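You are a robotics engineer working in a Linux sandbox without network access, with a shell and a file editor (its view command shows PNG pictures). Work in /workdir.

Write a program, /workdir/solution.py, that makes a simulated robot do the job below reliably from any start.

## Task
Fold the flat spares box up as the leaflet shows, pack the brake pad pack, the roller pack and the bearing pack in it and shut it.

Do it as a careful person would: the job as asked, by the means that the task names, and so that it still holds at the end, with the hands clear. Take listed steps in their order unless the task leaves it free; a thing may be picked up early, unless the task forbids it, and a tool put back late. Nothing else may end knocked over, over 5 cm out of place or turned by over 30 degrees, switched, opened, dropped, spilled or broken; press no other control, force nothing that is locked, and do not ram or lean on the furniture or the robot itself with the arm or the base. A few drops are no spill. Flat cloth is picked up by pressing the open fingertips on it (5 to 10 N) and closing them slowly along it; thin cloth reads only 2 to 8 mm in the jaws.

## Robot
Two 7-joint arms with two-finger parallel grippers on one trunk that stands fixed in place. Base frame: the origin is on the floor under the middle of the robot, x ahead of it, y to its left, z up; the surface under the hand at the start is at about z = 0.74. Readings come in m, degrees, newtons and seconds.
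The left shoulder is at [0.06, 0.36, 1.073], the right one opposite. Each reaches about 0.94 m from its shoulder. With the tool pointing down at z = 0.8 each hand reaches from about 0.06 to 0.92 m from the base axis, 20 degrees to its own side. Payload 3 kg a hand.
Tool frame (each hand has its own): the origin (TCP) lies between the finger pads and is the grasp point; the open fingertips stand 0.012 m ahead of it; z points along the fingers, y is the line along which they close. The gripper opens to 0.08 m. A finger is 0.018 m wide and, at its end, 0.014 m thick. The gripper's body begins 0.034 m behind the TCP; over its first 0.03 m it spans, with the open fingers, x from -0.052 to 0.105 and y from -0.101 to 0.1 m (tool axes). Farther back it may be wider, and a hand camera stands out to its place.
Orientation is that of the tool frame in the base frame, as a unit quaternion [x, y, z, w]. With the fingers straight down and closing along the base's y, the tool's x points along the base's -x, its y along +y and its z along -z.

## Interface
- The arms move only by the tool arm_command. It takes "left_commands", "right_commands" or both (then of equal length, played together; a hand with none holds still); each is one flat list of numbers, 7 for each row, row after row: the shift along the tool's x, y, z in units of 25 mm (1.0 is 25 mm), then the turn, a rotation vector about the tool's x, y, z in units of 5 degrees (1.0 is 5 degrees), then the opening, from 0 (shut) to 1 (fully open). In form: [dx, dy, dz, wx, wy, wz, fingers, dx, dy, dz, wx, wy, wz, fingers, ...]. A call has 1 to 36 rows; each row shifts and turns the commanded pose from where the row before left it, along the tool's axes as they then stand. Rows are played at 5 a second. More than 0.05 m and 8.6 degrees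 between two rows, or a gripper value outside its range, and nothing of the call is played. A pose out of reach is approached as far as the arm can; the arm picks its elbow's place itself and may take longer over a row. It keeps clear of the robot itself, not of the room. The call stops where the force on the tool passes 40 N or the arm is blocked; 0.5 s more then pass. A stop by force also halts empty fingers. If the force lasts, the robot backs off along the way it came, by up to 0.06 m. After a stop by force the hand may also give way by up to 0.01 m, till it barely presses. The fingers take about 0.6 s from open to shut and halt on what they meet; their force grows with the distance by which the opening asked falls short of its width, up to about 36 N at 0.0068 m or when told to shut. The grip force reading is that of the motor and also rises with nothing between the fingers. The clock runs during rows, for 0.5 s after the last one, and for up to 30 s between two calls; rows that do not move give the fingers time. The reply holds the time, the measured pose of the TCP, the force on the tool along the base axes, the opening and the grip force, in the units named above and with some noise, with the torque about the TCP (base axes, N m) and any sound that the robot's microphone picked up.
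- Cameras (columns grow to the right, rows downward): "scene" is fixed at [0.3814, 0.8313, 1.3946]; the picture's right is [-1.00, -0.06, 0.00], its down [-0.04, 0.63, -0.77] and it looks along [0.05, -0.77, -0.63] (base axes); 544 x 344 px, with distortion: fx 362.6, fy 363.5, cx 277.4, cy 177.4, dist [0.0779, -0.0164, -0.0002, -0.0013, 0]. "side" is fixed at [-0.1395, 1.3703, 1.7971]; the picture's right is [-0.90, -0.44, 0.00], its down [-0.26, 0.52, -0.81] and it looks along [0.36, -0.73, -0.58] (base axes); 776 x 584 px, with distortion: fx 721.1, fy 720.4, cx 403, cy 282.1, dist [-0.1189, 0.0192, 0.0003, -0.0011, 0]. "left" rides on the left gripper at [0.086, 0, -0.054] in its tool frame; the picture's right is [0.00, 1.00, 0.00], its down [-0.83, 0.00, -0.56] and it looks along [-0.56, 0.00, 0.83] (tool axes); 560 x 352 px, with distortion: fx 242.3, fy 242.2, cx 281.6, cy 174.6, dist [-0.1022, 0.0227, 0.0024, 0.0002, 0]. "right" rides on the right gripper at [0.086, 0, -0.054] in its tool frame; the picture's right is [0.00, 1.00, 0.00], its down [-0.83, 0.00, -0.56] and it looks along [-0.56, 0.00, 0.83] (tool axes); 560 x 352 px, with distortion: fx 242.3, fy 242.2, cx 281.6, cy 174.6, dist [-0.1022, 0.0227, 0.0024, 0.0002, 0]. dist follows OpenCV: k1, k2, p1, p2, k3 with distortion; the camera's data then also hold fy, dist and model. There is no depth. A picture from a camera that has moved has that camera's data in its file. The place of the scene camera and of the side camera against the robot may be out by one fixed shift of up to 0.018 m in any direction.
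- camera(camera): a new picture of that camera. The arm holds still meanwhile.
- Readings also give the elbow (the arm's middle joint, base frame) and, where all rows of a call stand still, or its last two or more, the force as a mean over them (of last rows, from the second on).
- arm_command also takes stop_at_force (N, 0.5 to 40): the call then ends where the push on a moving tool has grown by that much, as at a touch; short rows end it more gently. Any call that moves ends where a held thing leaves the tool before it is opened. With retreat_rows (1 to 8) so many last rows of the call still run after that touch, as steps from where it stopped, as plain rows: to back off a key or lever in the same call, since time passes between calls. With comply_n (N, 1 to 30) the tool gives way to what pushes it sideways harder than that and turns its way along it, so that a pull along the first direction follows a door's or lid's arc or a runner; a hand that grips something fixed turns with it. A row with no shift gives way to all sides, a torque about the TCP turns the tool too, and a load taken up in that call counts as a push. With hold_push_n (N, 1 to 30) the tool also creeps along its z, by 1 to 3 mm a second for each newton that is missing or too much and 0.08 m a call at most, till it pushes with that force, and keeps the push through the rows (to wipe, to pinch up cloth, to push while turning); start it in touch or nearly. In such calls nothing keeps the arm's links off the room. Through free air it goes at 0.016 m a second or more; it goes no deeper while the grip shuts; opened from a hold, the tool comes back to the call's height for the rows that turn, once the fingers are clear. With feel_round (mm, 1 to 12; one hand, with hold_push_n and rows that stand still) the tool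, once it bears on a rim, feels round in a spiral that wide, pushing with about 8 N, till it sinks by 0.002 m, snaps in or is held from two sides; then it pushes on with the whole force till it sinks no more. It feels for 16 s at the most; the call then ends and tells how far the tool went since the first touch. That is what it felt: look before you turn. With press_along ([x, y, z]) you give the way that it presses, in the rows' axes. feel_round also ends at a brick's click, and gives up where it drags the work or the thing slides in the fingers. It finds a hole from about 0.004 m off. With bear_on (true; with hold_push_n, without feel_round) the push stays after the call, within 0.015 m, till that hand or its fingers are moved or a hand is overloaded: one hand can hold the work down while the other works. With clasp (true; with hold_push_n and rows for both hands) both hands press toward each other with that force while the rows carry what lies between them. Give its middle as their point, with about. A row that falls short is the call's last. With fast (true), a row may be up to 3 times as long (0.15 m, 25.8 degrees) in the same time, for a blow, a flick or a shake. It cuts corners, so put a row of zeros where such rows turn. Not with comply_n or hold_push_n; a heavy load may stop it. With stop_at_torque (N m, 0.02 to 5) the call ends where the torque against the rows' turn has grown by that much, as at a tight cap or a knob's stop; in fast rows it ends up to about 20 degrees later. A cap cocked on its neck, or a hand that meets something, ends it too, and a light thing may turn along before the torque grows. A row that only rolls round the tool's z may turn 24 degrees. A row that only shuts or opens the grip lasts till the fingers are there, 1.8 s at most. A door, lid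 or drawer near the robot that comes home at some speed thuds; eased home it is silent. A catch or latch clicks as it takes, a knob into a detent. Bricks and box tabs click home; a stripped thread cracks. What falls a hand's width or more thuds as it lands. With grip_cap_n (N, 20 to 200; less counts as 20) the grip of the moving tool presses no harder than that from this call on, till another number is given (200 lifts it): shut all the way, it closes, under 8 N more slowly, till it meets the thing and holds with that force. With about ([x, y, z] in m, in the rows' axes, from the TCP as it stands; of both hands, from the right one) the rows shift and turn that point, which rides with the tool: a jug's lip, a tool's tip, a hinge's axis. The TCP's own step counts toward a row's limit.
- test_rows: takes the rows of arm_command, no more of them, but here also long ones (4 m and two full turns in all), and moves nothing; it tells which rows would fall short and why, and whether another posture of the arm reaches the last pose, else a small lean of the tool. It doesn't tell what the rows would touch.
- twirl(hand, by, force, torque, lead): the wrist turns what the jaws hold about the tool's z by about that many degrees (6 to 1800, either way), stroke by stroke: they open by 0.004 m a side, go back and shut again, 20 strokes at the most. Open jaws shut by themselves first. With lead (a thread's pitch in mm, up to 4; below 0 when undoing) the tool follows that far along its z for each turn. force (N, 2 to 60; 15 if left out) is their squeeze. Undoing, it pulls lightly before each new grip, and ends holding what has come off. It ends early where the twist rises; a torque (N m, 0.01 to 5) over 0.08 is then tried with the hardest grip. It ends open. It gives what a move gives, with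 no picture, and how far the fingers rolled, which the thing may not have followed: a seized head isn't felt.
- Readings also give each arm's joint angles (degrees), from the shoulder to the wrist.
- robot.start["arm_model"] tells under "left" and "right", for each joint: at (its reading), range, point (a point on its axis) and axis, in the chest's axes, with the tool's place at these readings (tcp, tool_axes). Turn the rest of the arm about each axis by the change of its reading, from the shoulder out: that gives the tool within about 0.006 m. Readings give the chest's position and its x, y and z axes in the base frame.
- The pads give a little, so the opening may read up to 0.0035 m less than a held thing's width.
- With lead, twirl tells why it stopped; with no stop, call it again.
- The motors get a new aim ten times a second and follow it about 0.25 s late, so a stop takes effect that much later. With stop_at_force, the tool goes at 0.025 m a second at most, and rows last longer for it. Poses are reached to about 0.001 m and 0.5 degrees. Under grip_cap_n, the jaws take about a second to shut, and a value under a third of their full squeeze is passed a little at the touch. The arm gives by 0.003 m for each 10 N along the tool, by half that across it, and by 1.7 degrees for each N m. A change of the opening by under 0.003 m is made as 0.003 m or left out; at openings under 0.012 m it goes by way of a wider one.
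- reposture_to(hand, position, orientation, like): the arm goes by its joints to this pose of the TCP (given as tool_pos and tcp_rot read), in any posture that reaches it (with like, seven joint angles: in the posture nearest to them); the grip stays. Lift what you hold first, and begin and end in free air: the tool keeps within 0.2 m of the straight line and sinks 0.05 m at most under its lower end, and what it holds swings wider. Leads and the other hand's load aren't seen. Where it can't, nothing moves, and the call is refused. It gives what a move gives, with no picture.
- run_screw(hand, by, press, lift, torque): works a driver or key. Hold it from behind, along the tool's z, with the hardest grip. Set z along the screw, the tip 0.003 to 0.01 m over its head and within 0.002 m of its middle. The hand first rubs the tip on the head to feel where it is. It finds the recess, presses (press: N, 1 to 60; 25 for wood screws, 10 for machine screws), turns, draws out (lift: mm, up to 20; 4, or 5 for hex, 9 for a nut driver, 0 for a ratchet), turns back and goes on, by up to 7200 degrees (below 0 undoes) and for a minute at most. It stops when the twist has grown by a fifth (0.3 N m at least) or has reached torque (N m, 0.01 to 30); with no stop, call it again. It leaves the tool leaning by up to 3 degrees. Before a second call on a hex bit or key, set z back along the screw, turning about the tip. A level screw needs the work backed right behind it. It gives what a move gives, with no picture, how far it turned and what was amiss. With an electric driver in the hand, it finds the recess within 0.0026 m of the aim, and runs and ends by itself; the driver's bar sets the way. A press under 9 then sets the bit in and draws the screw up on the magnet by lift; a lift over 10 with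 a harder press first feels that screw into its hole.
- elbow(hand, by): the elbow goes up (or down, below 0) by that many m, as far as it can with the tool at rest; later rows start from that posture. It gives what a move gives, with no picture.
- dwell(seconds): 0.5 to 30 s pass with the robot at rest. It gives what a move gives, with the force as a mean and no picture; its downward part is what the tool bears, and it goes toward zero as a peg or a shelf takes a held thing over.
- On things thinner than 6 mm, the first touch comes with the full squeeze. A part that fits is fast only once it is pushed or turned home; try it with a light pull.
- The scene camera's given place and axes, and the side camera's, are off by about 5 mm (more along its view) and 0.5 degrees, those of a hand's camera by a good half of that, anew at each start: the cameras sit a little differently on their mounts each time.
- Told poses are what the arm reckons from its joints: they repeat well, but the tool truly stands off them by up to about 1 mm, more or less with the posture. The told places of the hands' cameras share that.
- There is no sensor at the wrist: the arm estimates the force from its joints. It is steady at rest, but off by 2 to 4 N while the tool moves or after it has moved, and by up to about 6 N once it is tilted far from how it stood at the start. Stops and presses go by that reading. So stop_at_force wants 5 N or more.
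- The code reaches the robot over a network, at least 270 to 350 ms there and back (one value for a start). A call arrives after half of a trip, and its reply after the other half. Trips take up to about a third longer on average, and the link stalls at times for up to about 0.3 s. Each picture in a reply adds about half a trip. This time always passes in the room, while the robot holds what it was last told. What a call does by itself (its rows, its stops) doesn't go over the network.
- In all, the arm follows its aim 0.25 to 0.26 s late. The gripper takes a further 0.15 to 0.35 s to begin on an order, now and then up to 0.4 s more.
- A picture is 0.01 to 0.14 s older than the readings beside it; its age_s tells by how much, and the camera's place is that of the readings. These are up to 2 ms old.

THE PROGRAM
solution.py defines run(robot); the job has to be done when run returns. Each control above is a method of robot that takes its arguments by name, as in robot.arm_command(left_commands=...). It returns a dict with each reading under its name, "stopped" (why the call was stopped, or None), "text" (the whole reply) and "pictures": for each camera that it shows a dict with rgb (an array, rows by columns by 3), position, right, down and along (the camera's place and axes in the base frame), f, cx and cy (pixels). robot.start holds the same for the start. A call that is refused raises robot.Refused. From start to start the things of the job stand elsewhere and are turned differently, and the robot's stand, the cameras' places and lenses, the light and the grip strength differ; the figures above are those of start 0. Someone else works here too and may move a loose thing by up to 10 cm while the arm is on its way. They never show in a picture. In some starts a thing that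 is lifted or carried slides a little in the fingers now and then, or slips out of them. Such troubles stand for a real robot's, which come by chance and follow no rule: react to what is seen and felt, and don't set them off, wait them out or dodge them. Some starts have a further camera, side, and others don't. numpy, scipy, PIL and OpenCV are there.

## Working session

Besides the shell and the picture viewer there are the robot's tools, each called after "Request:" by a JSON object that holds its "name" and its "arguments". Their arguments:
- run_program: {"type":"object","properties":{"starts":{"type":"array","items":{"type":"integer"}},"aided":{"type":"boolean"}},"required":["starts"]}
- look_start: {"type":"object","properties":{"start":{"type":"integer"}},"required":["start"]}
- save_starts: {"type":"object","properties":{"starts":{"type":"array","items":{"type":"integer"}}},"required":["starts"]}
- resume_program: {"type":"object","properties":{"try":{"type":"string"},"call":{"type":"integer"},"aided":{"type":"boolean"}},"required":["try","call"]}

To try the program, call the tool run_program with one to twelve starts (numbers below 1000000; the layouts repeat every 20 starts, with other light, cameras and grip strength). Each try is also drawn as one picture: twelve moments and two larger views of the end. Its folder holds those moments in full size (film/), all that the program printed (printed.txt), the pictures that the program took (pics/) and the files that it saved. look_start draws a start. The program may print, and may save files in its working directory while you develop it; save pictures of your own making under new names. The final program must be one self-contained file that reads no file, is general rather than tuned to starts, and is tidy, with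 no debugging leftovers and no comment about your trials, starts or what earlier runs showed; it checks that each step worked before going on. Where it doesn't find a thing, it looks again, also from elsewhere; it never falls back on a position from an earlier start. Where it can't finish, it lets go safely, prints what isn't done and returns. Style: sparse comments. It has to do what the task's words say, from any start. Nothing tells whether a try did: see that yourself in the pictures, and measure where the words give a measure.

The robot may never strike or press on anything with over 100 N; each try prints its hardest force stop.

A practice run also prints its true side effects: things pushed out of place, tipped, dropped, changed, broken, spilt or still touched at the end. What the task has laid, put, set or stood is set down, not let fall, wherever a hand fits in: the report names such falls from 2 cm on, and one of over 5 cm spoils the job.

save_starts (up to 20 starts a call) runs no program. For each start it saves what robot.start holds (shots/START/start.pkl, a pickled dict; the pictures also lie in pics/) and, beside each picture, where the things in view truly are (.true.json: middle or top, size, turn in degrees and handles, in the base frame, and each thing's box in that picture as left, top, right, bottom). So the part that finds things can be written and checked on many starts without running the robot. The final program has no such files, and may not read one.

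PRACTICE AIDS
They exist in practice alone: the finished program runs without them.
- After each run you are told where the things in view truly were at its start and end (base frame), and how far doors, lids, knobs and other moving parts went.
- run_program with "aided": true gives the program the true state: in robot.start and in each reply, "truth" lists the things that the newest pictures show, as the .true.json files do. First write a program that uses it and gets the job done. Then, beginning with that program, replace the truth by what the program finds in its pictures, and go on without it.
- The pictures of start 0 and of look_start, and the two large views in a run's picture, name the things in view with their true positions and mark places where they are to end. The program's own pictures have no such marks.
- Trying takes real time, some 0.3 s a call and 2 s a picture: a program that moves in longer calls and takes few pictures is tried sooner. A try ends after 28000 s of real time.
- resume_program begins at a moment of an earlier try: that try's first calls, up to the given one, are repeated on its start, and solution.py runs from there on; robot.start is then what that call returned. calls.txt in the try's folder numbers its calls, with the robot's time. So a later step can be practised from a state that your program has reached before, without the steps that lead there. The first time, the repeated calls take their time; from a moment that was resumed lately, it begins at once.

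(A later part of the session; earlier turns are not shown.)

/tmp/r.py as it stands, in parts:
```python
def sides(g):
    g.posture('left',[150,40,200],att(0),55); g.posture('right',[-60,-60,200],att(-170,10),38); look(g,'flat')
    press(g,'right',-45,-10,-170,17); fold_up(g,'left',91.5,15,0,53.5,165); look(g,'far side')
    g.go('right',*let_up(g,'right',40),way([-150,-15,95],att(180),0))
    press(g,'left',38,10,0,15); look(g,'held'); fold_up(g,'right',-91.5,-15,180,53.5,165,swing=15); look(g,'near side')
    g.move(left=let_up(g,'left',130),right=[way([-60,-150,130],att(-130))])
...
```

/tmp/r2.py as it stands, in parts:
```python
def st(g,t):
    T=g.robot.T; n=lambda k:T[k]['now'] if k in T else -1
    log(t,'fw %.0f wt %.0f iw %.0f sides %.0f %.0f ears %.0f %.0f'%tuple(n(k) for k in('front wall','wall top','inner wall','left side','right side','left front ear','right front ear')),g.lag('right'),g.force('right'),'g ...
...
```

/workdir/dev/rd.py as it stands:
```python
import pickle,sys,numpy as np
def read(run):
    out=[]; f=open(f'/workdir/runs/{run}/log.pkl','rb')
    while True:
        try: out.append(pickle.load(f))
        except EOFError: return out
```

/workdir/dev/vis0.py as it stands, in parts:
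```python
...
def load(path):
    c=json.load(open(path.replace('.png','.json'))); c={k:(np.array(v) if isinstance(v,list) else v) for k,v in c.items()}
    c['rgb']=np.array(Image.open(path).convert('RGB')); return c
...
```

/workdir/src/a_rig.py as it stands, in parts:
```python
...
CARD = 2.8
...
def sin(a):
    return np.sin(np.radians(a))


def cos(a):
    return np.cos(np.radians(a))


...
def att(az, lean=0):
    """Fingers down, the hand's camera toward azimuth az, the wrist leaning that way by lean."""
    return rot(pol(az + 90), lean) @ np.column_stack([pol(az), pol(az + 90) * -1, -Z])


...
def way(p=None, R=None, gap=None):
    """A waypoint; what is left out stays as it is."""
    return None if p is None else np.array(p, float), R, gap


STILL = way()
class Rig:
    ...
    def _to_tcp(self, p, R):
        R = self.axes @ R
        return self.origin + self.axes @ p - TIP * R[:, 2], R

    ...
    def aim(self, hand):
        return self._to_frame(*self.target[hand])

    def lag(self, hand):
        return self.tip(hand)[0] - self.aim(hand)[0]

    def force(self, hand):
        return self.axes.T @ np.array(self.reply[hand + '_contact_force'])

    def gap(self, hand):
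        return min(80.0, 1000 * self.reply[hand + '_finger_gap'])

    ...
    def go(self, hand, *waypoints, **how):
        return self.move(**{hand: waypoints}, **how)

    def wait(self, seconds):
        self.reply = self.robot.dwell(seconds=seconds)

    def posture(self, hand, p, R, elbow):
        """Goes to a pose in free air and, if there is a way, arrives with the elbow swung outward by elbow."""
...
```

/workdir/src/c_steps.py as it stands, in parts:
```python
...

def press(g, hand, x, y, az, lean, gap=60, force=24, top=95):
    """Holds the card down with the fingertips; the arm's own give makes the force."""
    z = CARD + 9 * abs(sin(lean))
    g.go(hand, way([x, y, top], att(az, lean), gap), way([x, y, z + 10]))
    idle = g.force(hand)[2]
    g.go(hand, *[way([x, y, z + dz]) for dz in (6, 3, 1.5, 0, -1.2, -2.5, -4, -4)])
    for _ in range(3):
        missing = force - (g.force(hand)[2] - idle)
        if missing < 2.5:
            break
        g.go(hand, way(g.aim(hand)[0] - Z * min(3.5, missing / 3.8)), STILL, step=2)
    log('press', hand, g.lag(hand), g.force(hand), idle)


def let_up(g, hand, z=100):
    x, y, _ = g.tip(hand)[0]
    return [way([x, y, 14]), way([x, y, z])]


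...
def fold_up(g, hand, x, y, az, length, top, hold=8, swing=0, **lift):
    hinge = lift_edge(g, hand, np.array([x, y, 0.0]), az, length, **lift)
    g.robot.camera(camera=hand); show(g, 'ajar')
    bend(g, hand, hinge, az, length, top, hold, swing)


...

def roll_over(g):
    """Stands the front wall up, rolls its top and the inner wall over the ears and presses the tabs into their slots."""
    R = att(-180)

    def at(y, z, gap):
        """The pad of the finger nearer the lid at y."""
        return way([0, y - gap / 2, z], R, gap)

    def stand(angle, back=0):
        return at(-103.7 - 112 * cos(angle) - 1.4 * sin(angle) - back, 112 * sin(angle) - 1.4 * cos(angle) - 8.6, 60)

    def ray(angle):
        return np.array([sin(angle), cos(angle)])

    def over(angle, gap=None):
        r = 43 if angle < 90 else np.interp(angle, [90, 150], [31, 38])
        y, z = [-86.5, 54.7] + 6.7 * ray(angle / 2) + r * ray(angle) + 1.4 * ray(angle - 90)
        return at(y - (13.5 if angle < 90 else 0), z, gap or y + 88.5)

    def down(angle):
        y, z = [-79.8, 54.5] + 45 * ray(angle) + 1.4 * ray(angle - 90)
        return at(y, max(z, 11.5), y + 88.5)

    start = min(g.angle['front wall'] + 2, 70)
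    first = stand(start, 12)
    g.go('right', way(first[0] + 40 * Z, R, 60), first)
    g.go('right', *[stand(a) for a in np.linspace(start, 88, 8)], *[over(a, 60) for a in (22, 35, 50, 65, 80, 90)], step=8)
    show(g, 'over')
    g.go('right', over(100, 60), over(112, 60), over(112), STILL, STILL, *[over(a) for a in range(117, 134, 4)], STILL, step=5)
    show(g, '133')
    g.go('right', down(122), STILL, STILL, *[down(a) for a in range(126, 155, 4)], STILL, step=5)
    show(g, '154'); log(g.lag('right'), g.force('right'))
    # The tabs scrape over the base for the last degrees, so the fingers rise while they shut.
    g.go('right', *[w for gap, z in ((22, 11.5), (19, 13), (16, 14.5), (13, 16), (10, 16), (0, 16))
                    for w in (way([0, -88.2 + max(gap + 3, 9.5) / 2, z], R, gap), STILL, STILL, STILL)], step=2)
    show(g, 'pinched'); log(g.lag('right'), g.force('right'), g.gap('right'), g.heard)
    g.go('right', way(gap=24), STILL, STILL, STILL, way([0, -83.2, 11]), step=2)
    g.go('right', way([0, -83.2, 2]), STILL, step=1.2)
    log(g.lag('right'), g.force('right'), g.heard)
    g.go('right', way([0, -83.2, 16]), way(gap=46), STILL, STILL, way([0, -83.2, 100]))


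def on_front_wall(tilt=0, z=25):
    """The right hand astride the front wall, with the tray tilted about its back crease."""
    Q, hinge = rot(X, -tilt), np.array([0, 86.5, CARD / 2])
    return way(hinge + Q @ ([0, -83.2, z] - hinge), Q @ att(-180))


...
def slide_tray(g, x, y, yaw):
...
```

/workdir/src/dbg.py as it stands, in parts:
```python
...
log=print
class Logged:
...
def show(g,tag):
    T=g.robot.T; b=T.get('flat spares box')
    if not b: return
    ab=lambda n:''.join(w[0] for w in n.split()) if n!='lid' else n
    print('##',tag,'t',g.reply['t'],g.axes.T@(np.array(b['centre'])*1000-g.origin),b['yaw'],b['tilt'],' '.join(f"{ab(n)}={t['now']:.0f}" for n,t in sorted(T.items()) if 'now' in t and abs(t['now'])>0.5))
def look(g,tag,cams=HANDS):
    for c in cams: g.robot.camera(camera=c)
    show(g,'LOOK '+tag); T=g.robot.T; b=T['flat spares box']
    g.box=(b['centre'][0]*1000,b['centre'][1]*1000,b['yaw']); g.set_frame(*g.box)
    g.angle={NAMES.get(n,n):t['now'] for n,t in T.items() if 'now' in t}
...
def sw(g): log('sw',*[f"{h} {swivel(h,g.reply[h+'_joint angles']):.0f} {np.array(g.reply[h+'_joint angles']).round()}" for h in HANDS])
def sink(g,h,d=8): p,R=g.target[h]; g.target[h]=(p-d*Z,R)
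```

```bash
cd /workdir; tail -12 runs/058_start2/calls.txt | head -6; cat > /tmp/r3.py <<'E'
def run(robot):
    g=Rig(Logged(robot)); sink(g,'left',6.4); look(g,'start'); R=att(-180); g.target['right']=g._to_tcp(np.array([0,-83.4,16.]),R); g.opening['right']=0
    for hold in (9.0,8.6,8.2,7.8):
        g.go('right', way(gap=14), STILL, STILL, way(gap=hold), STILL, STILL, STILL, STILL, step=2); st(g,'light %.1f'%hold)
    g.go('right', way(gap=14), STILL, STILL, way(gap=8.4), STILL, STILL, STILL, STILL, step=2); st(g,'light')
    for z in (13,11,8,5,2):
        g.go('right', way([0, -83.2, z]), STILL, step=1.2); st(g,'palm%d'%z)
    g.go('right', way(gap=24), STILL, STILL, STILL, step=2); st(g,'open')
    g.go('right', way([0, -83.2, 16]), way(gap=46), STILL, STILL, way([0, -83.2, 100])); st(g,'up')
E
cat src/a_rig.py src/c_steps.py src/dbg.py /tmp/r.py /tmp/r2.py /tmp/r3.py > solution.py
```

```text
147 342.7 s arm_command
148 344.5 s arm_command
149 346.3 s arm_command
150 348.1 s arm_command
151 350.8 s arm_command
152 352.8 s arm_command
```

Request:
{"name": "resume_program", "arguments": {"try": "058_start2", "call": 150, "aided": true}}

```text
start 2: the program ran to its end; ended at 378 s after 14 calls; force stops 0; side effects: spares box lid is still touched; picture: runs/059_start2/film.png
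truly, at the start (base frame, m): flat spares box middle [0.449, 0.109, 0.741], turned -1.0 degrees; brake pad pack middle [0.438, -0.238, 0.75], turned -107.0 degrees; flat spares box inside top [0.449, 0.111, 0.743], turned -1.0 degrees; roller pack middle [0.619, -0.097, 0.75], turned -84.0 degrees; bearing pack middle [0.553, -0.288, 0.749], turned -136.0 degrees; leaflet middle [0.822, 0.07, 0.873], turned -86.0 degrees; flat spares box right side middle [0.568, 0.108, 0.741], turned to 0.0 degrees (shut 90.0, open 0.0); flat spares box right back ear middle [0.569, 0.221, 0.741], turned to 0.0 degrees (shut 90.0, open 0.0); flat spares box right front ear middle [0.566, -0.004, 0.741], turned to -0.0 degrees (shut 90.0, open 0.0); flat spares box right lid wing middle [0.559, 0.333, 0.741], turned to 0.0 degrees (shut 90.0, open 0.0); flat spares box inner wall middle [0.448, -0.063, 0.741], turned to -0.0 degrees (shut 90.0, open 0.0); flat spares box back wall middle [0.451, 0.223, 0.741], turned to -0.0 degrees (shut 90.0, open 0.0); flat spares box wall top middle [0.448, -0.034, 0.741], turned to -0.0 degrees (shut 90.0, open 0.0); flat spares box front wall middle [0.448, -0.004, 0.741], turned to -0.0 degrees (shut 90.0, open 0.0); flat spares box lid middle [0.452, 0.331, 0.741], turned to 0.0 degrees (shut 90.0, open 0.0); flat spares box left front ear middle [0.33, -0.002, 0.741], turned to -0.0 degrees (shut 90.0, open 0.0)
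truly, at the end (base frame, m): flat spares box middle [0.455, 0.061, 0.742], turned 12.0 degrees; brake pad pack middle [0.438, -0.238, 0.75], turned -107.0 degrees; flat spares box inside top [0.455, 0.063, 0.743], turned 12.0 degrees; roller pack middle [0.66, -0.24, 0.75], turned -170.0 degrees; bearing pack middle [0.553, -0.288, 0.749], turned -136.0 degrees; flat spares box back wall middle [0.431, 0.172, 0.742], turned to -0.3 degrees (shut 90.0, open 0.0); flat spares box inner wall middle [0.475, -0.032, 0.799], turned to 71.5 degrees (shut 90.0, open 0.0); flat spares box lid middle [0.409, 0.278, 0.741], turned to 0.3 degrees (shut 90.0, open 0.0); flat spares box wall top middle [0.48, -0.056, 0.787], turned to 36.7 degrees (shut 90.0, open 0.0); flat spares box front wall middle [0.477, -0.039, 0.762], turned to 51.6 degrees (shut 90.0, open 0.0); flat spares box right back ear middle [0.499, 0.156, 0.769], turned to 89.0 degrees (shut 90.0, open 0.0); flat spares box right front ear middle [0.535, -0.009, 0.769], turned to 86.0 degrees (shut 90.0, open 0.0); flat spares box left front ear middle [0.411, -0.035, 0.769], turned to 86.0 degrees (shut 90.0, open 0.0); flat spares box left back ear middle [0.376, 0.128, 0.769], turned to 92.7 degrees (shut 90.0, open 0.0); flat spares box right lid wing middle [0.513, 0.304, 0.742], turned to 0.3 degrees (shut 90.0, open 0.0); flat spares box left lid wing middle [0.303, 0.259, 0.742], turned to 0.3 degrees (shut 90.0, open 0.0)
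truly, parts that move: flat spares box right side turns from 90 (shut) to 0 (open) degrees: 0 at the start, 0 to 88.2 on the way, 88.2 at the end; flat spares box right back ear turns from 90 (shut) to 0 (open) degrees: 0 at the start, 0 to 89.1 on the way, 89 at the end; flat spares box right front ear turns from 90 (shut) to 0 (open) degrees: -0 at the start, -0 to 98.5 on the way, 86 at the end; flat spares box right lid wing turns from 90 (shut) to 0 (open) degrees: 0 at the start, 0 to 0.3 on the way, 0.3 at the end; flat spares box inner wall turns from 90 (shut) to 0 (open) degrees: -0 at the start, -0 to 120.8 on the way, 71.5 at the end; flat spares box back wall turns from 90 (shut) to 0 (open) degrees: -0 at the start, -1.1 to -0 on the way, -0.3 at the end; flat spares box wall top turns from 90 (shut) to 0 (open) degrees: -0 at the start, -0 to 66.7 on the way, 36.7 at the end; flat spares box front wall turns from 90 (shut) to 0 (open) degrees: -0 at the start, -0 to 91.2 on the way, 51.6 at the end
## LOOK start t 348.1 [455.  62.   2.] 12.0 0 bw=-1 fw=90 iw=121 lbe=93 lfe=90 lid=1 rbe=89 rfe=90 rs=88 wt=59
light 9.0 fw 90 wt 58 iw 121 sides -1 88 ears 90 90 [ 0.7 -0.3 -0.5] [ 2.2  5.5 -2.1] gap 9.6 3.0 
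light 8.6 fw 90 wt 59 iw 120 sides -1 88 ears 90 90 [ 0.6 -0.1 -0.9] [ 3.2  2.  -0.8] gap 9.6 3.5 
light 8.2 fw 90 wt 59 iw 120 sides -1 88 ears 90 90 [ 0.6 -0.1 -0.9] [ 3.4  0.3 -0.5] gap 9.4 5.9 
light 7.8 fw 90 wt 58 iw 120 sides -1 88 ears 90 90 [ 0.6 -0.1 -0.6] [ 1.3  0.7 -1.4] gap 9.4 6.2 
light fw 90 wt 59 iw 120 sides -1 88 ears 90 90 [ 0.6 -0.1 -0.5] [ 1.3  0.8 -1. ] gap 9.4 6.1 
palm13 fw 90 wt 60 iw 120 sides -1 88 ears 90 90 [ 0.4 -0.6  1.6] [-0.3  1.   3.1] gap 9.1 5.9 
palm11 fw 90 wt 60 iw 119 sides -1 88 ears 90 90 [ 0.6 -0.6  2.8] [-1.6  0.2  5.8] gap 9.1 5.4 
palm8 fw 90 wt 61 iw 119 sides -1 88 ears 90 90 [ 1.2 -0.3  4.5] [-2.4 -0.5 10.6] gap 9.1 5.4 
palm5 fw 90 wt 63 iw 117 sides -1 88 ears 90 90 [ 1.3 -0.4  7.2] [-1.9 -1.4 18. ] gap 9.1 5.9 
palm2 fw 90 wt 67 iw 113 sides -1 88 ears 90 90 [ 1.6 -0.7  9.7] [-3.2 -2.6 23. ] gap 9.1 6.1 
open fw 89 wt 62 iw 108 sides -1 88 ears 90 90 [ 1.9 -0.5 10.7] [0.3 1.  2. ] gap 24.4 0.7 
up fw 52 wt 37 iw 72 sides -1 88 ears 86 86 [ 0.3 -1.7 -0.2] [ 1.9 -1.1 -0.6] gap 45.5 0.0
```

```bash
cd /workdir; cat > /tmp/r3.py <<'E'
def run(robot):
    g=Rig(Logged(robot)); sink(g,'left',6.4); look(g,'start'); R=att(-180); g.target['right']=g._to_tcp(np.array([0,-83.4,16.]),R); g.opening['right']=0
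    g.go('right', way(gap=14), STILL, STILL, way(gap=9.0), STILL, STILL, STILL, STILL, step=2); st(g,'light')
    for z in (5,2,0,-1.5,-3,-4.5):
        g.go('right', way([0, -83.2, z]), STILL, step=1.2); st(g,'palm%d'%z)
        if g.force('right')[2]>33: break
    g.wait(3); st(g,'wait')
    g.go('right', way([0, -83.2, 9]), STILL, step=2); st(g,'eased')
    g.go('right', way(gap=24), STILL, STILL, STILL, step=2); st(g,'open')
    g.go('right', way([0, -83.2, 16]), way(gap=46), STILL, STILL, way([0, -83.2, 100])); st(g,'up')
E
cat src/a_rig.py src/c_steps.py src/dbg.py /tmp/r.py /tmp/r2.py /tmp/r3.py > solution.py
```

```text
(no output)
```

Request:
{"name": "resume_program", "arguments": {"try": "058_start2", "call": 150, "aided": true}}

```text
start 2: the program ran to its end; ended at 372 s after 12 calls; force stops 0; side effects: spares box lid is still touched; picture: runs/060_start2/film.png
truly, at the start (base frame, m): flat spares box middle [0.449, 0.109, 0.741], turned -1.0 degrees; brake pad pack middle [0.438, -0.238, 0.75], turned -107.0 degrees; flat spares box inside top [0.449, 0.111, 0.743], turned -1.0 degrees; roller pack middle [0.619, -0.097, 0.75], turned -84.0 degrees; bearing pack middle [0.553, -0.288, 0.749], turned -136.0 degrees; leaflet middle [0.822, 0.07, 0.873], turned -86.0 degrees; flat spares box right side middle [0.568, 0.108, 0.741], turned to 0.0 degrees (shut 90.0, open 0.0); flat spares box right back ear middle [0.569, 0.221, 0.741], turned to 0.0 degrees (shut 90.0, open 0.0); flat spares box right front ear middle [0.566, -0.004, 0.741], turned to -0.0 degrees (shut 90.0, open 0.0); flat spares box right lid wing middle [0.559, 0.333, 0.741], turned to 0.0 degrees (shut 90.0, open 0.0); flat spares box inner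 wall middle [0.448, -0.063, 0.741], turned to -0.0 degrees (shut 90.0, open 0.0); flat spares box back wall middle [0.451, 0.223, 0.741], turned to -0.0 degrees (shut 90.0, open 0.0); flat spares box wall top middle [0.448, -0.034, 0.741], turned to -0.0 degrees (shut 90.0, open 0.0); flat spares box front wall middle [0.448, -0.004, 0.741], turned to -0.0 degrees (shut 90.0, open 0.0); flat spares box lid middle [0.452, 0.331, 0.741], turned to 0.0 degrees (shut 90.0, open 0.0); flat spares box left front ear middle [0.33, -0.002, 0.741], turned to -0.0 degrees (shut 90.0, open 0.0)
truly, at the end (base frame, m): flat spares box middle [0.455, 0.062, 0.742], turned 12.0 degrees; brake pad pack middle [0.438, -0.238, 0.75], turned -107.0 degrees; flat spares box inside top [0.455, 0.063, 0.743], turned 12.0 degrees; roller pack middle [0.66, -0.24, 0.75], turned -170.0 degrees; bearing pack middle [0.553, -0.288, 0.749], turned -136.0 degrees; flat spares box back wall middle [0.432, 0.172, 0.742], turned to -1.0 degrees (shut 90.0, open 0.0); flat spares box wall top middle [0.473, -0.02, 0.795], turned to 83.2 degrees (shut 90.0, open 0.0); flat spares box lid middle [0.409, 0.278, 0.741], turned to 0.8 degrees (shut 90.0, open 0.0); flat spares box inner wall middle [0.472, -0.016, 0.769], turned to 95.9 degrees (shut 90.0, open 0.0); flat spares box front wall middle [0.473, -0.023, 0.768], turned to 89.5 degrees (shut 90.0, open 0.0); flat spares box right back ear middle [0.499, 0.156, 0.769], turned to 89.0 degrees (shut 90.0, open 0.0); flat spares box left front ear middle [0.411, -0.033, 0.769], turned to 89.6 degrees (shut 90.0, open 0.0); flat spares box left back ear middle [0.377, 0.128, 0.769], turned to 92.7 degrees (shut 90.0, open 0.0); flat spares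 box right lid wing middle [0.513, 0.304, 0.742], turned to 0.3 degrees (shut 90.0, open 0.0); flat spares box left lid wing middle [0.303, 0.259, 0.742], turned to 0.3 degrees (shut 90.0, open 0.0); flat spares box right side middle [0.545, 0.081, 0.768], turned to 88.9 degrees (shut 90.0, open 0.0)
truly, parts that move: flat spares box right side turns from 90 (shut) to 0 (open) degrees: 0 at the start, 0 to 88.9 on the way, 88.9 at the end; flat spares box right back ear turns from 90 (shut) to 0 (open) degrees: 0 at the start, 0 to 89 on the way, 89 at the end; flat spares box right front ear turns from 90 (shut) to 0 (open) degrees: -0 at the start, -0 to -0 on the way, -0 at the end; flat spares box right lid wing turns from 90 (shut) to 0 (open) degrees: 0 at the start, 0 to 0.3 on the way, 0.3 at the end; flat spares box inner wall turns from 90 (shut) to 0 (open) degrees: -0 at the start, -0 to 120.8 on the way, 95.9 at the end; flat spares box back wall turns from 90 (shut) to 0 (open) degrees: -0 at the start, -1.2 to -0 on the way, -1 at the end; flat spares box wall top turns from 90 (shut) to 0 (open) degrees: -0 at the start, -0 to 84.4 on the way, 83.2 at the end; flat spares box front wall turns from 90 (shut) to 0 (open) degrees: -0 at the start, -0 to 90.5 on the way, 89.5 at the end
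## LOOK start t 348.1 [455.  62.   2.] 12.0 0 bw=-1 fw=90 iw=121 lbe=93 ls=88 lid=1 rbe=89 rs=88 wt=59
light fw 90 wt 58 iw 121 sides 88 88 ears -1 -1 [ 0.7 -0.3 -0.5] [ 2.2  5.5 -2.1] gap 9.6 2.8 
palm5 fw 90 wt 62 iw 117 sides 88 88 ears -1 -1 [ 1.1 -0.5  7.4] [-2.1 -0.7 17.4] gap 9.6 2.7 
palm2 fw 90 wt 73 iw 106 sides 88 88 ears -1 -1 [ 1.2 -0.4  9.2] [-2.9 -1.4 22.3] gap 10.1 4.6 
palm0 fw 90 wt 80 iw 99 sides 89 89 ears -1 -1 [ 1.3 -0.3 10.5] [-3.4 -1.5 25.3] gap 10.4 5.1 click, click
palm-1 fw 90 wt 80 iw 99 sides 89 89 ears -1 -1 [ 1.4 -0.3 11.9] [-4.2 -2.5 28.5] gap 10.4 5.0 click, click
palm-3 fw 90 wt 82 iw 98 sides 89 89 ears -1 -1 [ 1.4 -0.3 13.3] [-5.8 -3.6 33.7] gap 10.4 5.6 click, click
wait fw 90 wt 84 iw 95 sides 89 89 ears -1 -1 [ 1.6 -0.2 13. ] [-4.9 -3.  32.9] gap 10.4 5.4 click, click
eased fw 90 wt 84 iw 96 sides 89 89 ears -1 -1 [ 1.4 -0.8  1.2] [1.6 3.8 2.9] gap 9.6 2.4 click, click
open fw 90 wt 83 iw 96 sides 89 89 ears -1 -1 [ 1.2 -0.9  1.5] [ 0.7  0.1 -1.9] gap 23.4 0.0 click, click
up fw 90 wt 83 iw 96 sides 89 89 ears -1 -1 [ 1.  -2.3  0.1] [ 1.   0.6 -0.2] gap 45.5 0.1 click, click
```

```bash
cd /workdir; python3 - <<'E'
s=open('src/c_steps.py').read()
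old=s[s.index("def roll_over("):s.index("def on_front_wall(")]
new='''def roll_over(g):
    """Stands the front wall up, rolls its top and the inner wall over the ears and presses the tabs into their slots."""
    R = att(-180)

    def at(y, z, gap):
        """The pad of the finger nearer the lid at y."""
        return way([0, y - gap / 2, z], R, gap)

    def stand(angle, back=0):
        return at(-103.7 - 112 * cos(angle) - 1.4 * sin(angle) - back, 112 * sin(angle) - 1.4 * cos(angle) - 8.6, 60)

    def ray(angle):
        return np.array([sin(angle), cos(angle)])

    def over(angle, gap=None):
        # The finger slides toward the crease, which keeps the wall top high enough for the tabs to clear the base.
        r = np.interp(angle, [50, 80, 90, 105, 180], [43, 52, 44, 47, 41])
        y, z = [-86.5, 54.7] + 6.7 * ray(min(0.7 * angle, 70)) + r * ray(angle) + 1.4 * ray(angle - 90)
        return at(y - (13.5 if angle < 90 else 0), z, gap or y + 88.3)

    start = min(g.angle['front wall'] + 2, 70)
    first = stand(start, 12)
    g.go('right', way(first[0] + 40 * Z, R, 60), first)
    g.go('right', *[stand(a) for a in np.linspace(start, 88, 8)], *[over(a, 60) for a in (22, 35, 50, 65, 80, 90)], step=8)
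    show(g, 'over')
    g.go('right', over(100, 60), over(108, 60), over(108), STILL, *[over(a) for a in range(112, 161, 4)], STILL, step=5)
    show(g, '160')
    g.go('right', over(166), STILL, STILL, over(172), STILL, STILL, way([0, -83.4, 16], R, 0), *[STILL] * 4, step=2,
         options=dict(grip_cap_n=200))
    show(g, 'pinched'); log(g.lag('right'), g.force('right'), g.gap('right'), g.heard)
    g.go('right', way(gap=14), STILL, STILL, way(gap=g.gap('right') + 0.1), *[STILL] * 4)
    idle = g.force('right')[2]
    g.go('right', way([0, -83.4, 4]), STILL, step=1.4)
    bear_down(g, 'right', 32, idle, 5)
    g.wait(3)
    show(g, 'pressed'); log(g.lag('right'), g.force('right'), g.heard)
    g.go('right', way([0, -83.4, 10]), way(gap=24), STILL, STILL, way([0, -83.4, 18]), way(gap=46), STILL, step=3)
    g.go('right', way([0, -83.4, 100]))


'''
s=s.replace(old,new)
old=s[s.index("def press("):s.index("def let_up(")]
new='''def bear_down(g, hand, force, idle, steps=3):
    for _ in range(steps):
        missing = force - (g.force(hand)[2] - idle)
        if missing < 2.5:
            break
        g.go(hand, way(g.aim(hand)[0] - Z * min(3.5, missing / 3.8)), STILL, step=2)


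def press(g, hand, x, y, az, lean, gap=60, force=24, top=95):
    """Holds the card down with the fingertips; the arm's own give makes the force."""
    z = CARD + 9 * abs(sin(lean))
    g.go(hand, way([x, y, top], att(az, lean), gap), way([x, y, z + 10]))
    idle = g.force(hand)[2]
    g.go(hand, *[way([x, y, z + dz]) for dz in (6, 3, 1.5, 0, -1.2, -2.5, -4, -4)])
    bear_down(g, hand, force, idle)
    log('press', hand, g.lag(hand), g.force(hand), idle)


'''
s=s.replace(old,new)
open('src/c_steps.py','w').write(s)
s=open('/tmp/r.py').read().replace("53.5,165","53.5,159")
s=s.replace("def run(robot):",'''def lid_at(x,y,yaw): return x+221.5*sin(yaw),y-221.5*cos(yaw),yaw
def wings(g,top=150):
    g.go('left',way([60,300,200],att(45))); slide_tray(g,*lid_at(450,185,25)); look(g,'dragged')
    g.posture('left',[60,260,200],att(10),60); g.posture('right',[-150,200,200],att(-170),30); sw(g); look(g,'wings')
    press(g,'left',50,235,10,20); fold_up(g,'right',-87.5,220,180,45.5,top,swing=15); look(g,'near wing'); sw(g)
    g.go('left',*let_up(g,'left',40),way([150,255,95],att(0),0))
    press(g,'right',-35,235,-170,15); look(g,'held'); fold_up(g,'left',87.5,255,0,45.5,top); look(g,'far wing'); sw(g)
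    g.go('right',*let_up(g,'right',130))
def run(robot):''')
open('/tmp/r.py','w').write(s)
E
cat > /tmp/r2.py <<'E'
def run(robot):
    g=Rig(Logged(robot)); sink(g,'left',6.4); look(g,'start'); g.go('left',*let_up(g,'left',150)); wings(g)
E
cat src/a_rig.py src/c_steps.py src/dbg.py /tmp/r.py /tmp/r2.py > solution.py; tail -2 runs/060_start2/calls.txt
```

```text
161 369.6 s arm_command
162 372.2 s arm_command
```

Request:
{"name": "resume_program", "arguments": {"try": "060_start2", "call": 162, "aided": true}}

```text
start 2: the program ran to its end; ended at 500 s after 62 calls; force stops 0; side effects: none; picture: runs/061_start2/film.png
truly, at the start (base frame, m): flat spares box middle [0.449, 0.109, 0.741], turned -1.0 degrees; brake pad pack middle [0.438, -0.238, 0.75], turned -107.0 degrees; flat spares box inside top [0.449, 0.111, 0.743], turned -1.0 degrees; roller pack middle [0.619, -0.097, 0.75], turned -84.0 degrees; bearing pack middle [0.553, -0.288, 0.749], turned -136.0 degrees; leaflet middle [0.822, 0.07, 0.873], turned -86.0 degrees; flat spares box right side middle [0.568, 0.108, 0.741], turned to 0.0 degrees (shut 90.0, open 0.0); flat spares box right back ear middle [0.569, 0.221, 0.741], turned to 0.0 degrees (shut 90.0, open 0.0); flat spares box right front ear middle [0.566, -0.004, 0.741], turned to -0.0 degrees (shut 90.0, open 0.0); flat spares box right lid wing middle [0.559, 0.333, 0.741], turned to 0.0 degrees (shut 90.0, open 0.0); flat spares box inner wall middle [0.448, -0.063, 0.741], turned to -0.0 degrees (shut 90.0, open 0.0); flat spares box back wall middle [0.451, 0.223, 0.741], turned to -0.0 degrees (shut 90.0, open 0.0); flat spares box wall top middle [0.448, -0.034, 0.741], turned to -0.0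 degrees (shut 90.0, open 0.0); flat spares box front wall middle [0.448, -0.004, 0.741], turned to -0.0 degrees (shut 90.0, open 0.0); flat spares box lid middle [0.452, 0.331, 0.741], turned to 0.0 degrees (shut 90.0, open 0.0); flat spares box left front ear middle [0.33, -0.002, 0.741], turned to -0.0 degrees (shut 90.0, open 0.0)
truly, at the end (base frame, m): flat spares box middle [0.546, -0.013, 0.742], turned 25.0 degrees; brake pad pack middle [0.438, -0.238, 0.75], turned -107.0 degrees; flat spares box inside top [0.545, -0.011, 0.743], turned 25.0 degrees; roller pack middle [0.66, -0.24, 0.75], turned -170.0 degrees; bearing pack middle [0.553, -0.288, 0.749], turned -136.0 degrees; flat spares box right lid wing middle [0.53, 0.228, 0.762], turned to 88.9 degrees (shut 90.0, open 0.0); flat spares box left lid wing middle [0.372, 0.153, 0.762], turned to 89.2 degrees (shut 90.0, open 0.0); flat spares box lid middle [0.452, 0.187, 0.741], turned to 0.0 degrees (shut 90.0, open 0.0); flat spares box lid flap middle [0.408, 0.281, 0.742], turned to 0.2 degrees (shut 90.0, open 0.0); flat spares box back wall middle [0.498, 0.09, 0.742], turned to -0.0 degrees (shut 90.0, open 0.0); flat spares box left back ear middle [0.454, 0.035, 0.769], turned to 92.5 degrees (shut 90.0, open 0.0); flat spares box right back ear middle [0.567, 0.089, 0.769], turned to 88.9 degrees (shut 90.0, open 0.0); flat spares box left side middle [0.463, -0.052, 0.768], turned to 88.9 degrees (shut 90.0, open 0.0); flat spares box right side middle [0.629, 0.026, 0.768], turned to 88.9 degrees (shut 90.0, open 0.0); flat spares box wall top middle [0.581, -0.089, 0.795], turned to 81.4 degrees (shut 90.0, open 0.0); leaflet middle [0.822, 0.07, 0.873], turned -86.0 degrees
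truly, parts that move: flat spares box right side turns from 90 (shut) to 0 (open) degrees: 0 at the start, 0 to 88.9 on the way, 88.9 at the end; flat spares box right back ear turns from 90 (shut) to 0 (open) degrees: 0 at the start, 0 to 89 on the way, 88.9 at the end; flat spares box right front ear turns from 90 (shut) to 0 (open) degrees: -0 at the start, -0 to -0 on the way, -0 at the end; flat spares box right lid wing turns from 90 (shut) to 0 (open) degrees: 0 at the start, 0 to 149.8 on the way, 88.9 at the end; flat spares box inner wall turns from 90 (shut) to 0 (open) degrees: -0 at the start, -0 to 120.8 on the way, 97.7 at the end; flat spares box back wall turns from 90 (shut) to 0 (open) degrees: -0 at the start, -1.2 to 0.1 on the way, -0 at the end; flat spares box wall top turns from 90 (shut) to 0 (open) degrees: -0 at the start, -0 to 84.4 on the way, 81.4 at the end; flat spares box front wall turns from 90 (shut) to 0 (open) degrees: -0 at the start, -0 to 90.5 on the way, 89.5 at the end
## LOOK start t 372.2 [455.  62.   2.] 12.0 0 bw=-1 fw=90 iw=96 lbe=93 lfe=90 ls=89 lid=1 rbe=89 rs=89 wt=83
tray grip 9.4 [ 0.3  0.6 -0.6]
## LOOK dragged t 388.8 [ 0.2 -0.4  1. ] 25.0 0 fw=90 iw=98 lbe=93 lfe=90 ls=89 lid=1 rbe=89 rs=89 wt=82
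sw left 59 [-80.  58.  98. 141. -62.  70. -87.] right 28 [-15.  28.  78. 128. -35.  52.  50.]
## LOOK wings t 393.6 [0. 0. 1.] 25.0 0 fw=90 iw=98 lbe=93 lfe=90 ls=89 rbe=89 rs=89 wt=82
press left [-0.2  0.7  9.1] [-4.   7.8 24.3] 0.3
lift right lev 0.1 z 0.9 edge -2.1 give 3.9 push 8.1
  top r -2.5 [-14.   -4.7   3.4]
## ajar t 425.4 [ 3.1 -0.4  2. ] 25.0 0 fw=90 iw=98 lbe=93 lfe=90 llw=9 ls=89 rbe=89 rs=89 wt=82
bend [0.2 0.6 1.3] [-0.4 -0.6  1.8]
## top t 432.9 [ 3.1 -0.4  2. ] 25.0 0 fw=90 iw=98 lbe=93 lfe=90 llw=151 ls=89 rbe=89 rs=89 wt=82
## LOOK near wing t 444.3 [ 3.1 -0.4  2. ] 25.0 0 fw=90 iw=98 lbe=93 lfe=90 llw=89 ls=89 rbe=89 rs=89 wt=82
sw left 64 [-61.  72.  67. 129. -67.  60. -93.] right 32 [  6.  41.  55. 120. -49.  45.  51.]
press right [ 0.7 -0.3  9.4] [-3.9 -4.7 22.2] -1.2
## LOOK held t 455.5 [-0.9  0.4  2. ] 25.0 0 fw=90 iw=98 lbe=93 lfe=90 llw=89 ls=89 rbe=89 rs=89 wt=82
lift left lev 0.3 z 1.2 edge 1.1 give 4.6 push 9.5
  top r -0.5 [16.2  2.3  5.2]
## ajar t 477.9 [0.8 1.8 2. ] 25.0 0 fw=90 iw=98 lbe=92 lfe=90 llw=89 ls=89 rbe=89 rlw=12 rs=89 wt=81
bend [1.1 0.6 2.3] [ 3.2 -0.   2.7]
## top t 485.3 [0.8 1.8 2. ] 25.0 0 fw=90 iw=98 lbe=92 lfe=90 llw=89 ls=89 rbe=89 rlw=149 rs=89 wt=81
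## LOOK far wing t 496.8 [0.8 1.8 2. ] 25.0 0 fw=90 iw=98 lbe=92 lfe=90 llw=89 ls=89 rbe=89 rlw=89 rs=89 wt=81
sw left 58 [-67.  60.  77. 132. -74.  62. -98.] right 30 [ 20.  53.  37. 106. -72.  32.  70.]
```

```bash
cd /workdir; cat > /tmp/lf.py <<'E'
import json,glob,numpy as np
for s in range(20):
    T={}
    for f in glob.glob(f'shots/{s}/pics/*.true.json'):
        d=json.load(open(f)); d=d if isinstance(d,list) else d.get('things',d)
        for t in d: T[t['name']]=t
    l=T['leaflet']; c=np.array(l['centre'][:2])*1000; a=np.radians(l['yaw']); u=np.array([np.cos(a),np.sin(a)]); n=np.array([-u[1],u[0]])
    p,q=c-96*n+210*u,c-96*n-210*u
    b=T['flat spares box']
    print(s,'front edge',p.round(),q.round(),'box',np.round(np.array(b['centre'][:2])*1000),b['yaw'],[ (np.round(np.array(T[k]['centre'][:2])*1000).astype(int).tolist()) for k in('brake pad pack','roller pack','bearing pack') if k in T])
print(l)
E
python3 /tmp/lf.py; cat dev/model.py | head -120; cat dev/clr.py; cat /tmp/p5.py
```

```text
0 front edge [607.  31.] [680. 444.] box [424. 101.] 28.0 [[500, -187], [398, -166], [308, -127]]
1 front edge [613.  66.] [701. 476.] box [468. 262.] -5.0 [[381, -174], [529, -141], [407, -78]]
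2 front edge [ 741. -146.] [712. 273.] box [449. 109.] -1.0 [[438, -238], [619, -97], [553, -288]]
3 front edge [701.  60.] [613. 470.] box [412.  55.] 7.0 [[333, -180], [462, -253], [593, -128]]
4 front edge [652. -34.] [710. 382.] box [491. 104.] -5.0 [[353, -164], [375, -283], [473, -189]]
5 front edge [636. -31.] [614. 389.] box [439. 104.] -6.0 [[663, -103], [383, -188], [543, -196]]
6 front edge [705. -38.] [683. 382.] box [466. 101.] -1.0 [[499, -216], [345, -142], [258, -203]]
"""Offline kinematic + collision model (mm). Only for planning; built from my own measurements."""
import numpy as np, pickle, cv2, mujoco
from scipy.spatial.transform import Rotation as Rot
from scipy.spatial import ConvexHull
X,Y,Z=np.eye(3)
def unit(v):
    v=np.asarray(v,float); return v/np.linalg.norm(v)
def rot(axis,deg): return Rot.from_rotvec(unit(axis)*np.radians(deg)).as_matrix()
def T_(R=np.eye(3),p=(0,0,0)):
    T=np.eye(4); T[:3,:3]=R; T[:3,3]=p; return T
def dh(a,d,al,th):
    ca,sa,c,s=np.cos(al),np.sin(al),np.cos(th),np.sin(th)
    return np.array([[c,-s,0,a],[s*ca,c*ca,-sa,-d*sa],[s*sa,c*sa,ca,d*ca],[0,0,0,1]])
H=np.pi/2
DH=[(0,0,0),(0,0,-H),(0,316,H),(82.5,0,H),(-82.5,384,-H),(0,0,H),(88,0,H)]
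LO=np.array([-164,-99,-164,6,-164,-33,-209.]); HI=np.array([164,99,164,174,164,179,119.])
def panda(q): return np.radians([q[0],q[1],q[2],-q[3],q[4],180-q[5],q[6]+45])
HAND=T_(rot(Z,135),[0,0,207]); MIR=np.diag([1.,-1,1,1])
SH={'left':np.array([60,360,1073.]),'right':np.array([60,-360,1073.])}
def frames(h,q):
    T=T_(p=SH['right']); F=[]
    for (a,d,al),th in zip(DH,panda(q)): T=T@dh(a,d,al,th); F.append(T)
    F.append(T@HAND)
    return [MIR@f@MIR for f in F] if h=='left' else F
def swivel(h,F):
    """0: elbow up, positive: outward"""
    w=unit(F[4][:3,3]-SH[h]); e=F[3][:3,3]-SH[h]; u=unit(Z-w*w[2]); o=np.cross(u,w)*(1 if h=='left' else -1)
    return np.degrees(np.arctan2(e@o,e@u))
def ik(h,p,R,q0,sw=None,it=60):
    q=np.array(q0,float); s=-1 if h=='left' else 1; sg=s*np.array([1,1,1,-1,1,-1,1])
    for k in range(it):
        F=frames(h,q); T=F[-1]
        e=np.r_[(p-T[:3,3])/300,Rot.from_matrix(R@T[:3,:3].T).as_rotvec()]
        J=np.array([np.r_[np.cross(f[:3,2],T[:3,3]-f[:3,3])/300,f[:3,2]]*g for f,g in zip(F[:7],sg)]).T
        if sw is not None:
            s0=swivel(h,F); js=[(swivel(h,frames(h,q+0.01*np.eye(7)[i]))-s0)/0.01 if i<4 else 0 for i in range(7)]
            J=np.vstack([J,np.array(js)*0.3]); e=np.r_[e,0.3*np.radians((sw-s0+180)%360-180)]
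        if np.abs(e).max()<2e-4: break
        dq=np.degrees(J.T@np.linalg.solve(J@J.T+1e-4*np.eye(len(e)),e)); dq*=min(1,15/np.abs(dq).max())
        q=np.clip(q+dq,LO,HI)
    return q,np.abs(e).max()<2e-3
def cyl(a,b,r,n=12):
    a,b=np.array(a,float),np.array(b,float); d=unit(b-a); u=unit(np.cross(d,[0.3,0.5,0.8])); v=np.cross(d,u)
    t=np.arange(n)*2*np.pi/n; c=(np.cos(t)[:,None]*u+np.sin(t)[:,None]*v)*r
    return np.vstack([a+c,b+c])
def boxp(x,y,z): return np.array([[a,b,c] for a in x for b in y for c in z],float)
def cat(*a): return np.vstack(a)
# (name, frame index, points)
def arm_shapes(h):
    S=[('sh',1,cyl([0,0,-100],[0,0,100],62)),('upper',2,cyl([0,0,-280],[0,0,-40],60)),
       ('elb',3,cyl([0,0,-100],[0,0,100],58)),('elb2',2,cat(cyl([0,0,-110],[0,0,-60],58),cyl([82,0,0],[82,100,0],55))),
       ('fore0',3,cat(cyl([0,0,0],[0,0,100],55),cyl([-82,80,0],[-82,125,0],57))),('fore',4,cat(cyl([0,0,-265],[0,0,-200],57),cyl([0,25,-150],[0,25,-140],45))),
       ('plate',4,cat(cyl([0,30,-170],[0,30,-160],42),cyl([0,60,0],[0,112,0],46))),('w5',4,cyl([0,25,0],[0,125,0],52)),
       ('w6',5,cat(cyl([0,0,-35],[0,0,50],48),cyl([88,-30,0],[88,40,0],44))),('w6b',5,cyl([88,-52,0],[88,80,0],45)),
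       ('l7',6,cyl([0,0,52],[0,0,92],44)),('l7b',6,cyl([0,0,90],[0,0,107],32)),
       ('grip',6,boxp([30,92],[-22,22],[62,92])@rot(Z,45).T),
       ('body',7,cat(boxp([-20,20],[-97,97],[-35]),boxp([-27,27],[-102,102],[-47]),boxp([-31,31],[-60,60],[-95]),boxp([-20,20],[-97,97],[-112]))),
       ('cable',7,boxp([-6,6],[-95,95],[-128,-110])),
       ('block',7,boxp([-52,-30],[-18,18],[-45,-90])),
       ('cam',7,boxp([-14,14],[-20,20],[-28,0])@np.array([[.827,0,.562],[0,1,0],[-.562,0,.827]])+[86,0,-54]),
       ('stalk',7,cyl([30,0,-97],[90,0,-72],6,6))]
    F=cat(boxp([-9,9],[0,13.5],[12]),boxp([-10.5,10.5],[0,26],[-22,-40]))
    if h=='left': S=[(n,i,P*[1,-1,1]) for n,i,P in S]
    return S+[('f1',8,F),('f2',9,F*[1,-1,1])]
# box: name, parent, hinge point, axis, outline (flat frame)
def mir(P): return [(-x,y) for x,y in P]
def sym(P): return P+mir(P)[::-1]
EAR=[(94.5,83.5),(143.3,83.5),(143.3,122),(132.5,142.5),(94.5,142.5)]
WING=[(87.5,146),(96,147.5),(106,153),(115,163),(133,196),(133,279),(87.5,296.5)]
PAN=[('base',None,None,None,sym([(91.5,-86.5),(91.5,86.5)])),
 ('rs','base',(91.5,0),-Y,[(91.5,-83.5),(145,-83.5),(145,83.5),(91.5,83.5)]),
 ('ls','base',(-91.5,0),Y,mir([(91.5,-83.5),(145,-83.5),(145,83.5),(91.5,83.5)])),
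 ('rbe','rs',(0,83.5),X,EAR),('lbe','ls',(0,83.5),X,mir(EAR)),
 ('rfe','rs',(0,-83.5),-X,[(x,-y) for x,y in EAR]),('lfe','ls',(0,-83.5),-X,[(-x,-y) for x,y in EAR]),
 ('fw','base',(0,-86.5),-X,sym([(92.5,-86.5),(92.5,-139.8)])),
 ('wt','fw',(0,-139.8),-X,sym([(88,-139.8),(88,-146.5)])),
 ('iw','wt',(0,-146.5),-X,sym([(88,-146.5),(86,-198.5)])),
 ('bw','base',(0,86.5),X,sym([(92.5,86.5),(92.5,139.5)])),
 ('lid','bw',(0,139.5),X,sym([(88,139.5),(88,303.5)])),
 ('rlw','lid',(87.5,0),-Y,WING),('llw','lid',(-87.5,0),Y,mir(WING)),
 ('lf','lid',(0,303.5),X,sym([(82.5,303.5),(71,348.5)]))]
TH=2.8
def panel_T(ang,TB=np.eye(4)):
    T={}
    for n,par,hp,ax,_ in PAN:
        if par is None: T[n]=TB; continue
        R=rot(ax,ang.get(n,0)); c=np.array([*hp,TH/2]); T[n]=T[par]@T_(R,c-R@c)
    return T
def panel_pts(o): return np.array([[x,y,z] for x,y in o for z in(0,TH)],float)
def leaflet_pts():
    return cat(boxp([-210,210],[-96],[0]),boxp([-210,210],[38,44],[265]),boxp([-100,100],[96],[0]))
from scipy.optimize import nnls
def cdist(A,B):
    c=A.mean(0); A=A-c; B=B-c; w=1e5
    M=np.zeros((5,len(A)+len(B))); M[:3,:len(A)]=A.T; M[:3,len(A):]=-B.T; M[3,:len(A)]=w; M[4,len(A):]=w
    x,_=nnls(M,[0,0,0,w,w],maxiter=500); return float(np.linalg.norm(M[:3]@x))
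class World:
    def __init__(s):
        s.shapes=[(h[0]+'.'+n,h,i,P) for h in('left','right') for n,i,P in arm_shapes(h)]
        s.shapes+=[('B.'+p[0],'box',p[0],panel_pts(p[4])) for p in PAN]
        s.shapes+=[('E.leaflet','leaf',0,leaflet_pts()),('E.table','table',0,boxp([260,1100],[-450,900],[700,740]))]
        s.hull=[ConvexHull(x[3]) for x in s.shapes]
        xml='<mujoco><asset>'+''.join(f'<mesh name="m{i}" vertex="{" ".join("%.5f"%v for v in (x[3]/1000).ravel())}"/>' for i,x in enumerate(s.shapes))+'</asset><worldbody>'
        xml+=''.join(f'<body mocap="true"><geom type="mesh" mesh="m{i}"/></body>' for i in range(len(s.shapes)))+'</worldbody></mujoco>'
        s.m=mujoco.MjModel.from_xml_string(xml); s.d=mujoco.MjData(s.m); s.names=[x[0] for x in s.shapes]
    def set(s,q,gap,ang,TB,TL):
        F={}
        for h in q:
            f=frames(h,q[h]); F[h]=f+[f[7]@T_(p=[0,gap[h]/2,0]),f[7]@T_(p=[0,-gap[h]/2,0])]
        F['box']=panel_T(ang,TB); F['leaf']=[TL]; F['table']=[np.eye(4)]
        s.T=[F[x[1]][x[2]] for x in s.shapes]
        s.d.mocap_pos[:]=[T[:3,3]/1000 for T in s.T]; s.d.mocap_quat[:]=np.roll(Rot.from_matrix([T[:3,:3] for T in s.T]).as_quat(),1,axis=1)
        mujoco.mj_kinematics(s.m,s.d)
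    def dists(s,A,B,lim=60):
        out=[]; gp=s.d.geom_xpos; rb=s.m.geom_rbound
        for i,a in enumerate(s.names):
            if a[0] not in A: continue
            for j,b in enumerate(s.names):
                if b[0] not in B or np.linalg.norm(gp[i]-gp[j])-rb[i]-rb[j]>lim/1000: continue
                d=cdist(s.world(i),s.world(j))
import sys; sys.path.insert(0,'/workdir/dev')
from plan import *
from rd import read
L=read(sys.argv[1]); lim=float(sys.argv[2]) if len(sys.argv)>2 else 25
for i,(n,kw,o) in enumerate(L):
    if 'left_joint angles' not in o: continue
    q={h:o[h+'_joint angles'] for h in('left','right')}
    W.set(q,{h:o[h+'_finger_gap']*1000 for h in q},{},T_(p=[0,0,-500]),T_(p=[2000,0,0]))
    d=W.dists('l','r',lim)
    if d: print(i,o['t'],d[:3],[round(swivel(h,frames(h,q[h]))) for h in q])
import sys; sys.path.insert(0,'/tmp')
from p3 import *
import p3
p3.tray={}
def TBt(x,y,yaw,th=0):
    T=T_(rot(Z,yaw),[x,y,740]); return T,T
p3.TBt=TBt
def hold(az,lean): return att(az,*(pol(az)[:2]*lean))
f=lambda r:'-' if r is None else ' '.join('%.0f'%a[0]+(a[1]+a[2] if len(a)>1 and a[0]<14 else '') for a in r)
for yc,yaw in itertools.product((100,60),(0,10,20)):
    print('far',yc,yaw,*[f(ev(xc,yc,yaw,'left',pushes((91.5,15),0,53.5,155,0),55,([-45,-10,6],hold(-170,17)),35,'rs',{})) for xc in(375,450,540)],sep=' | ')
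    print('near',yc,yaw,*[f(ev(xc,yc,yaw,'right',pushes((-91.5,-15),180,53.5,155,15),35,([38,10,6],hold(0,15)),55,'ls',{'rs':90})) for xc in(375,450,540)],sep=' | ')Traceback (most recent call last):
  File "/tmp/lf.py", line 7, in <module>
    l=T['leaflet']; c=np.array(l['centre'][:2])*1000; a=np.radians(l['yaw']); u=np.array([np.cos(a),np.sin(a)]); n=np.array([-u[1],u[0]])
      ~^^^^^^^^^^^
KeyError: 'leaflet'
```

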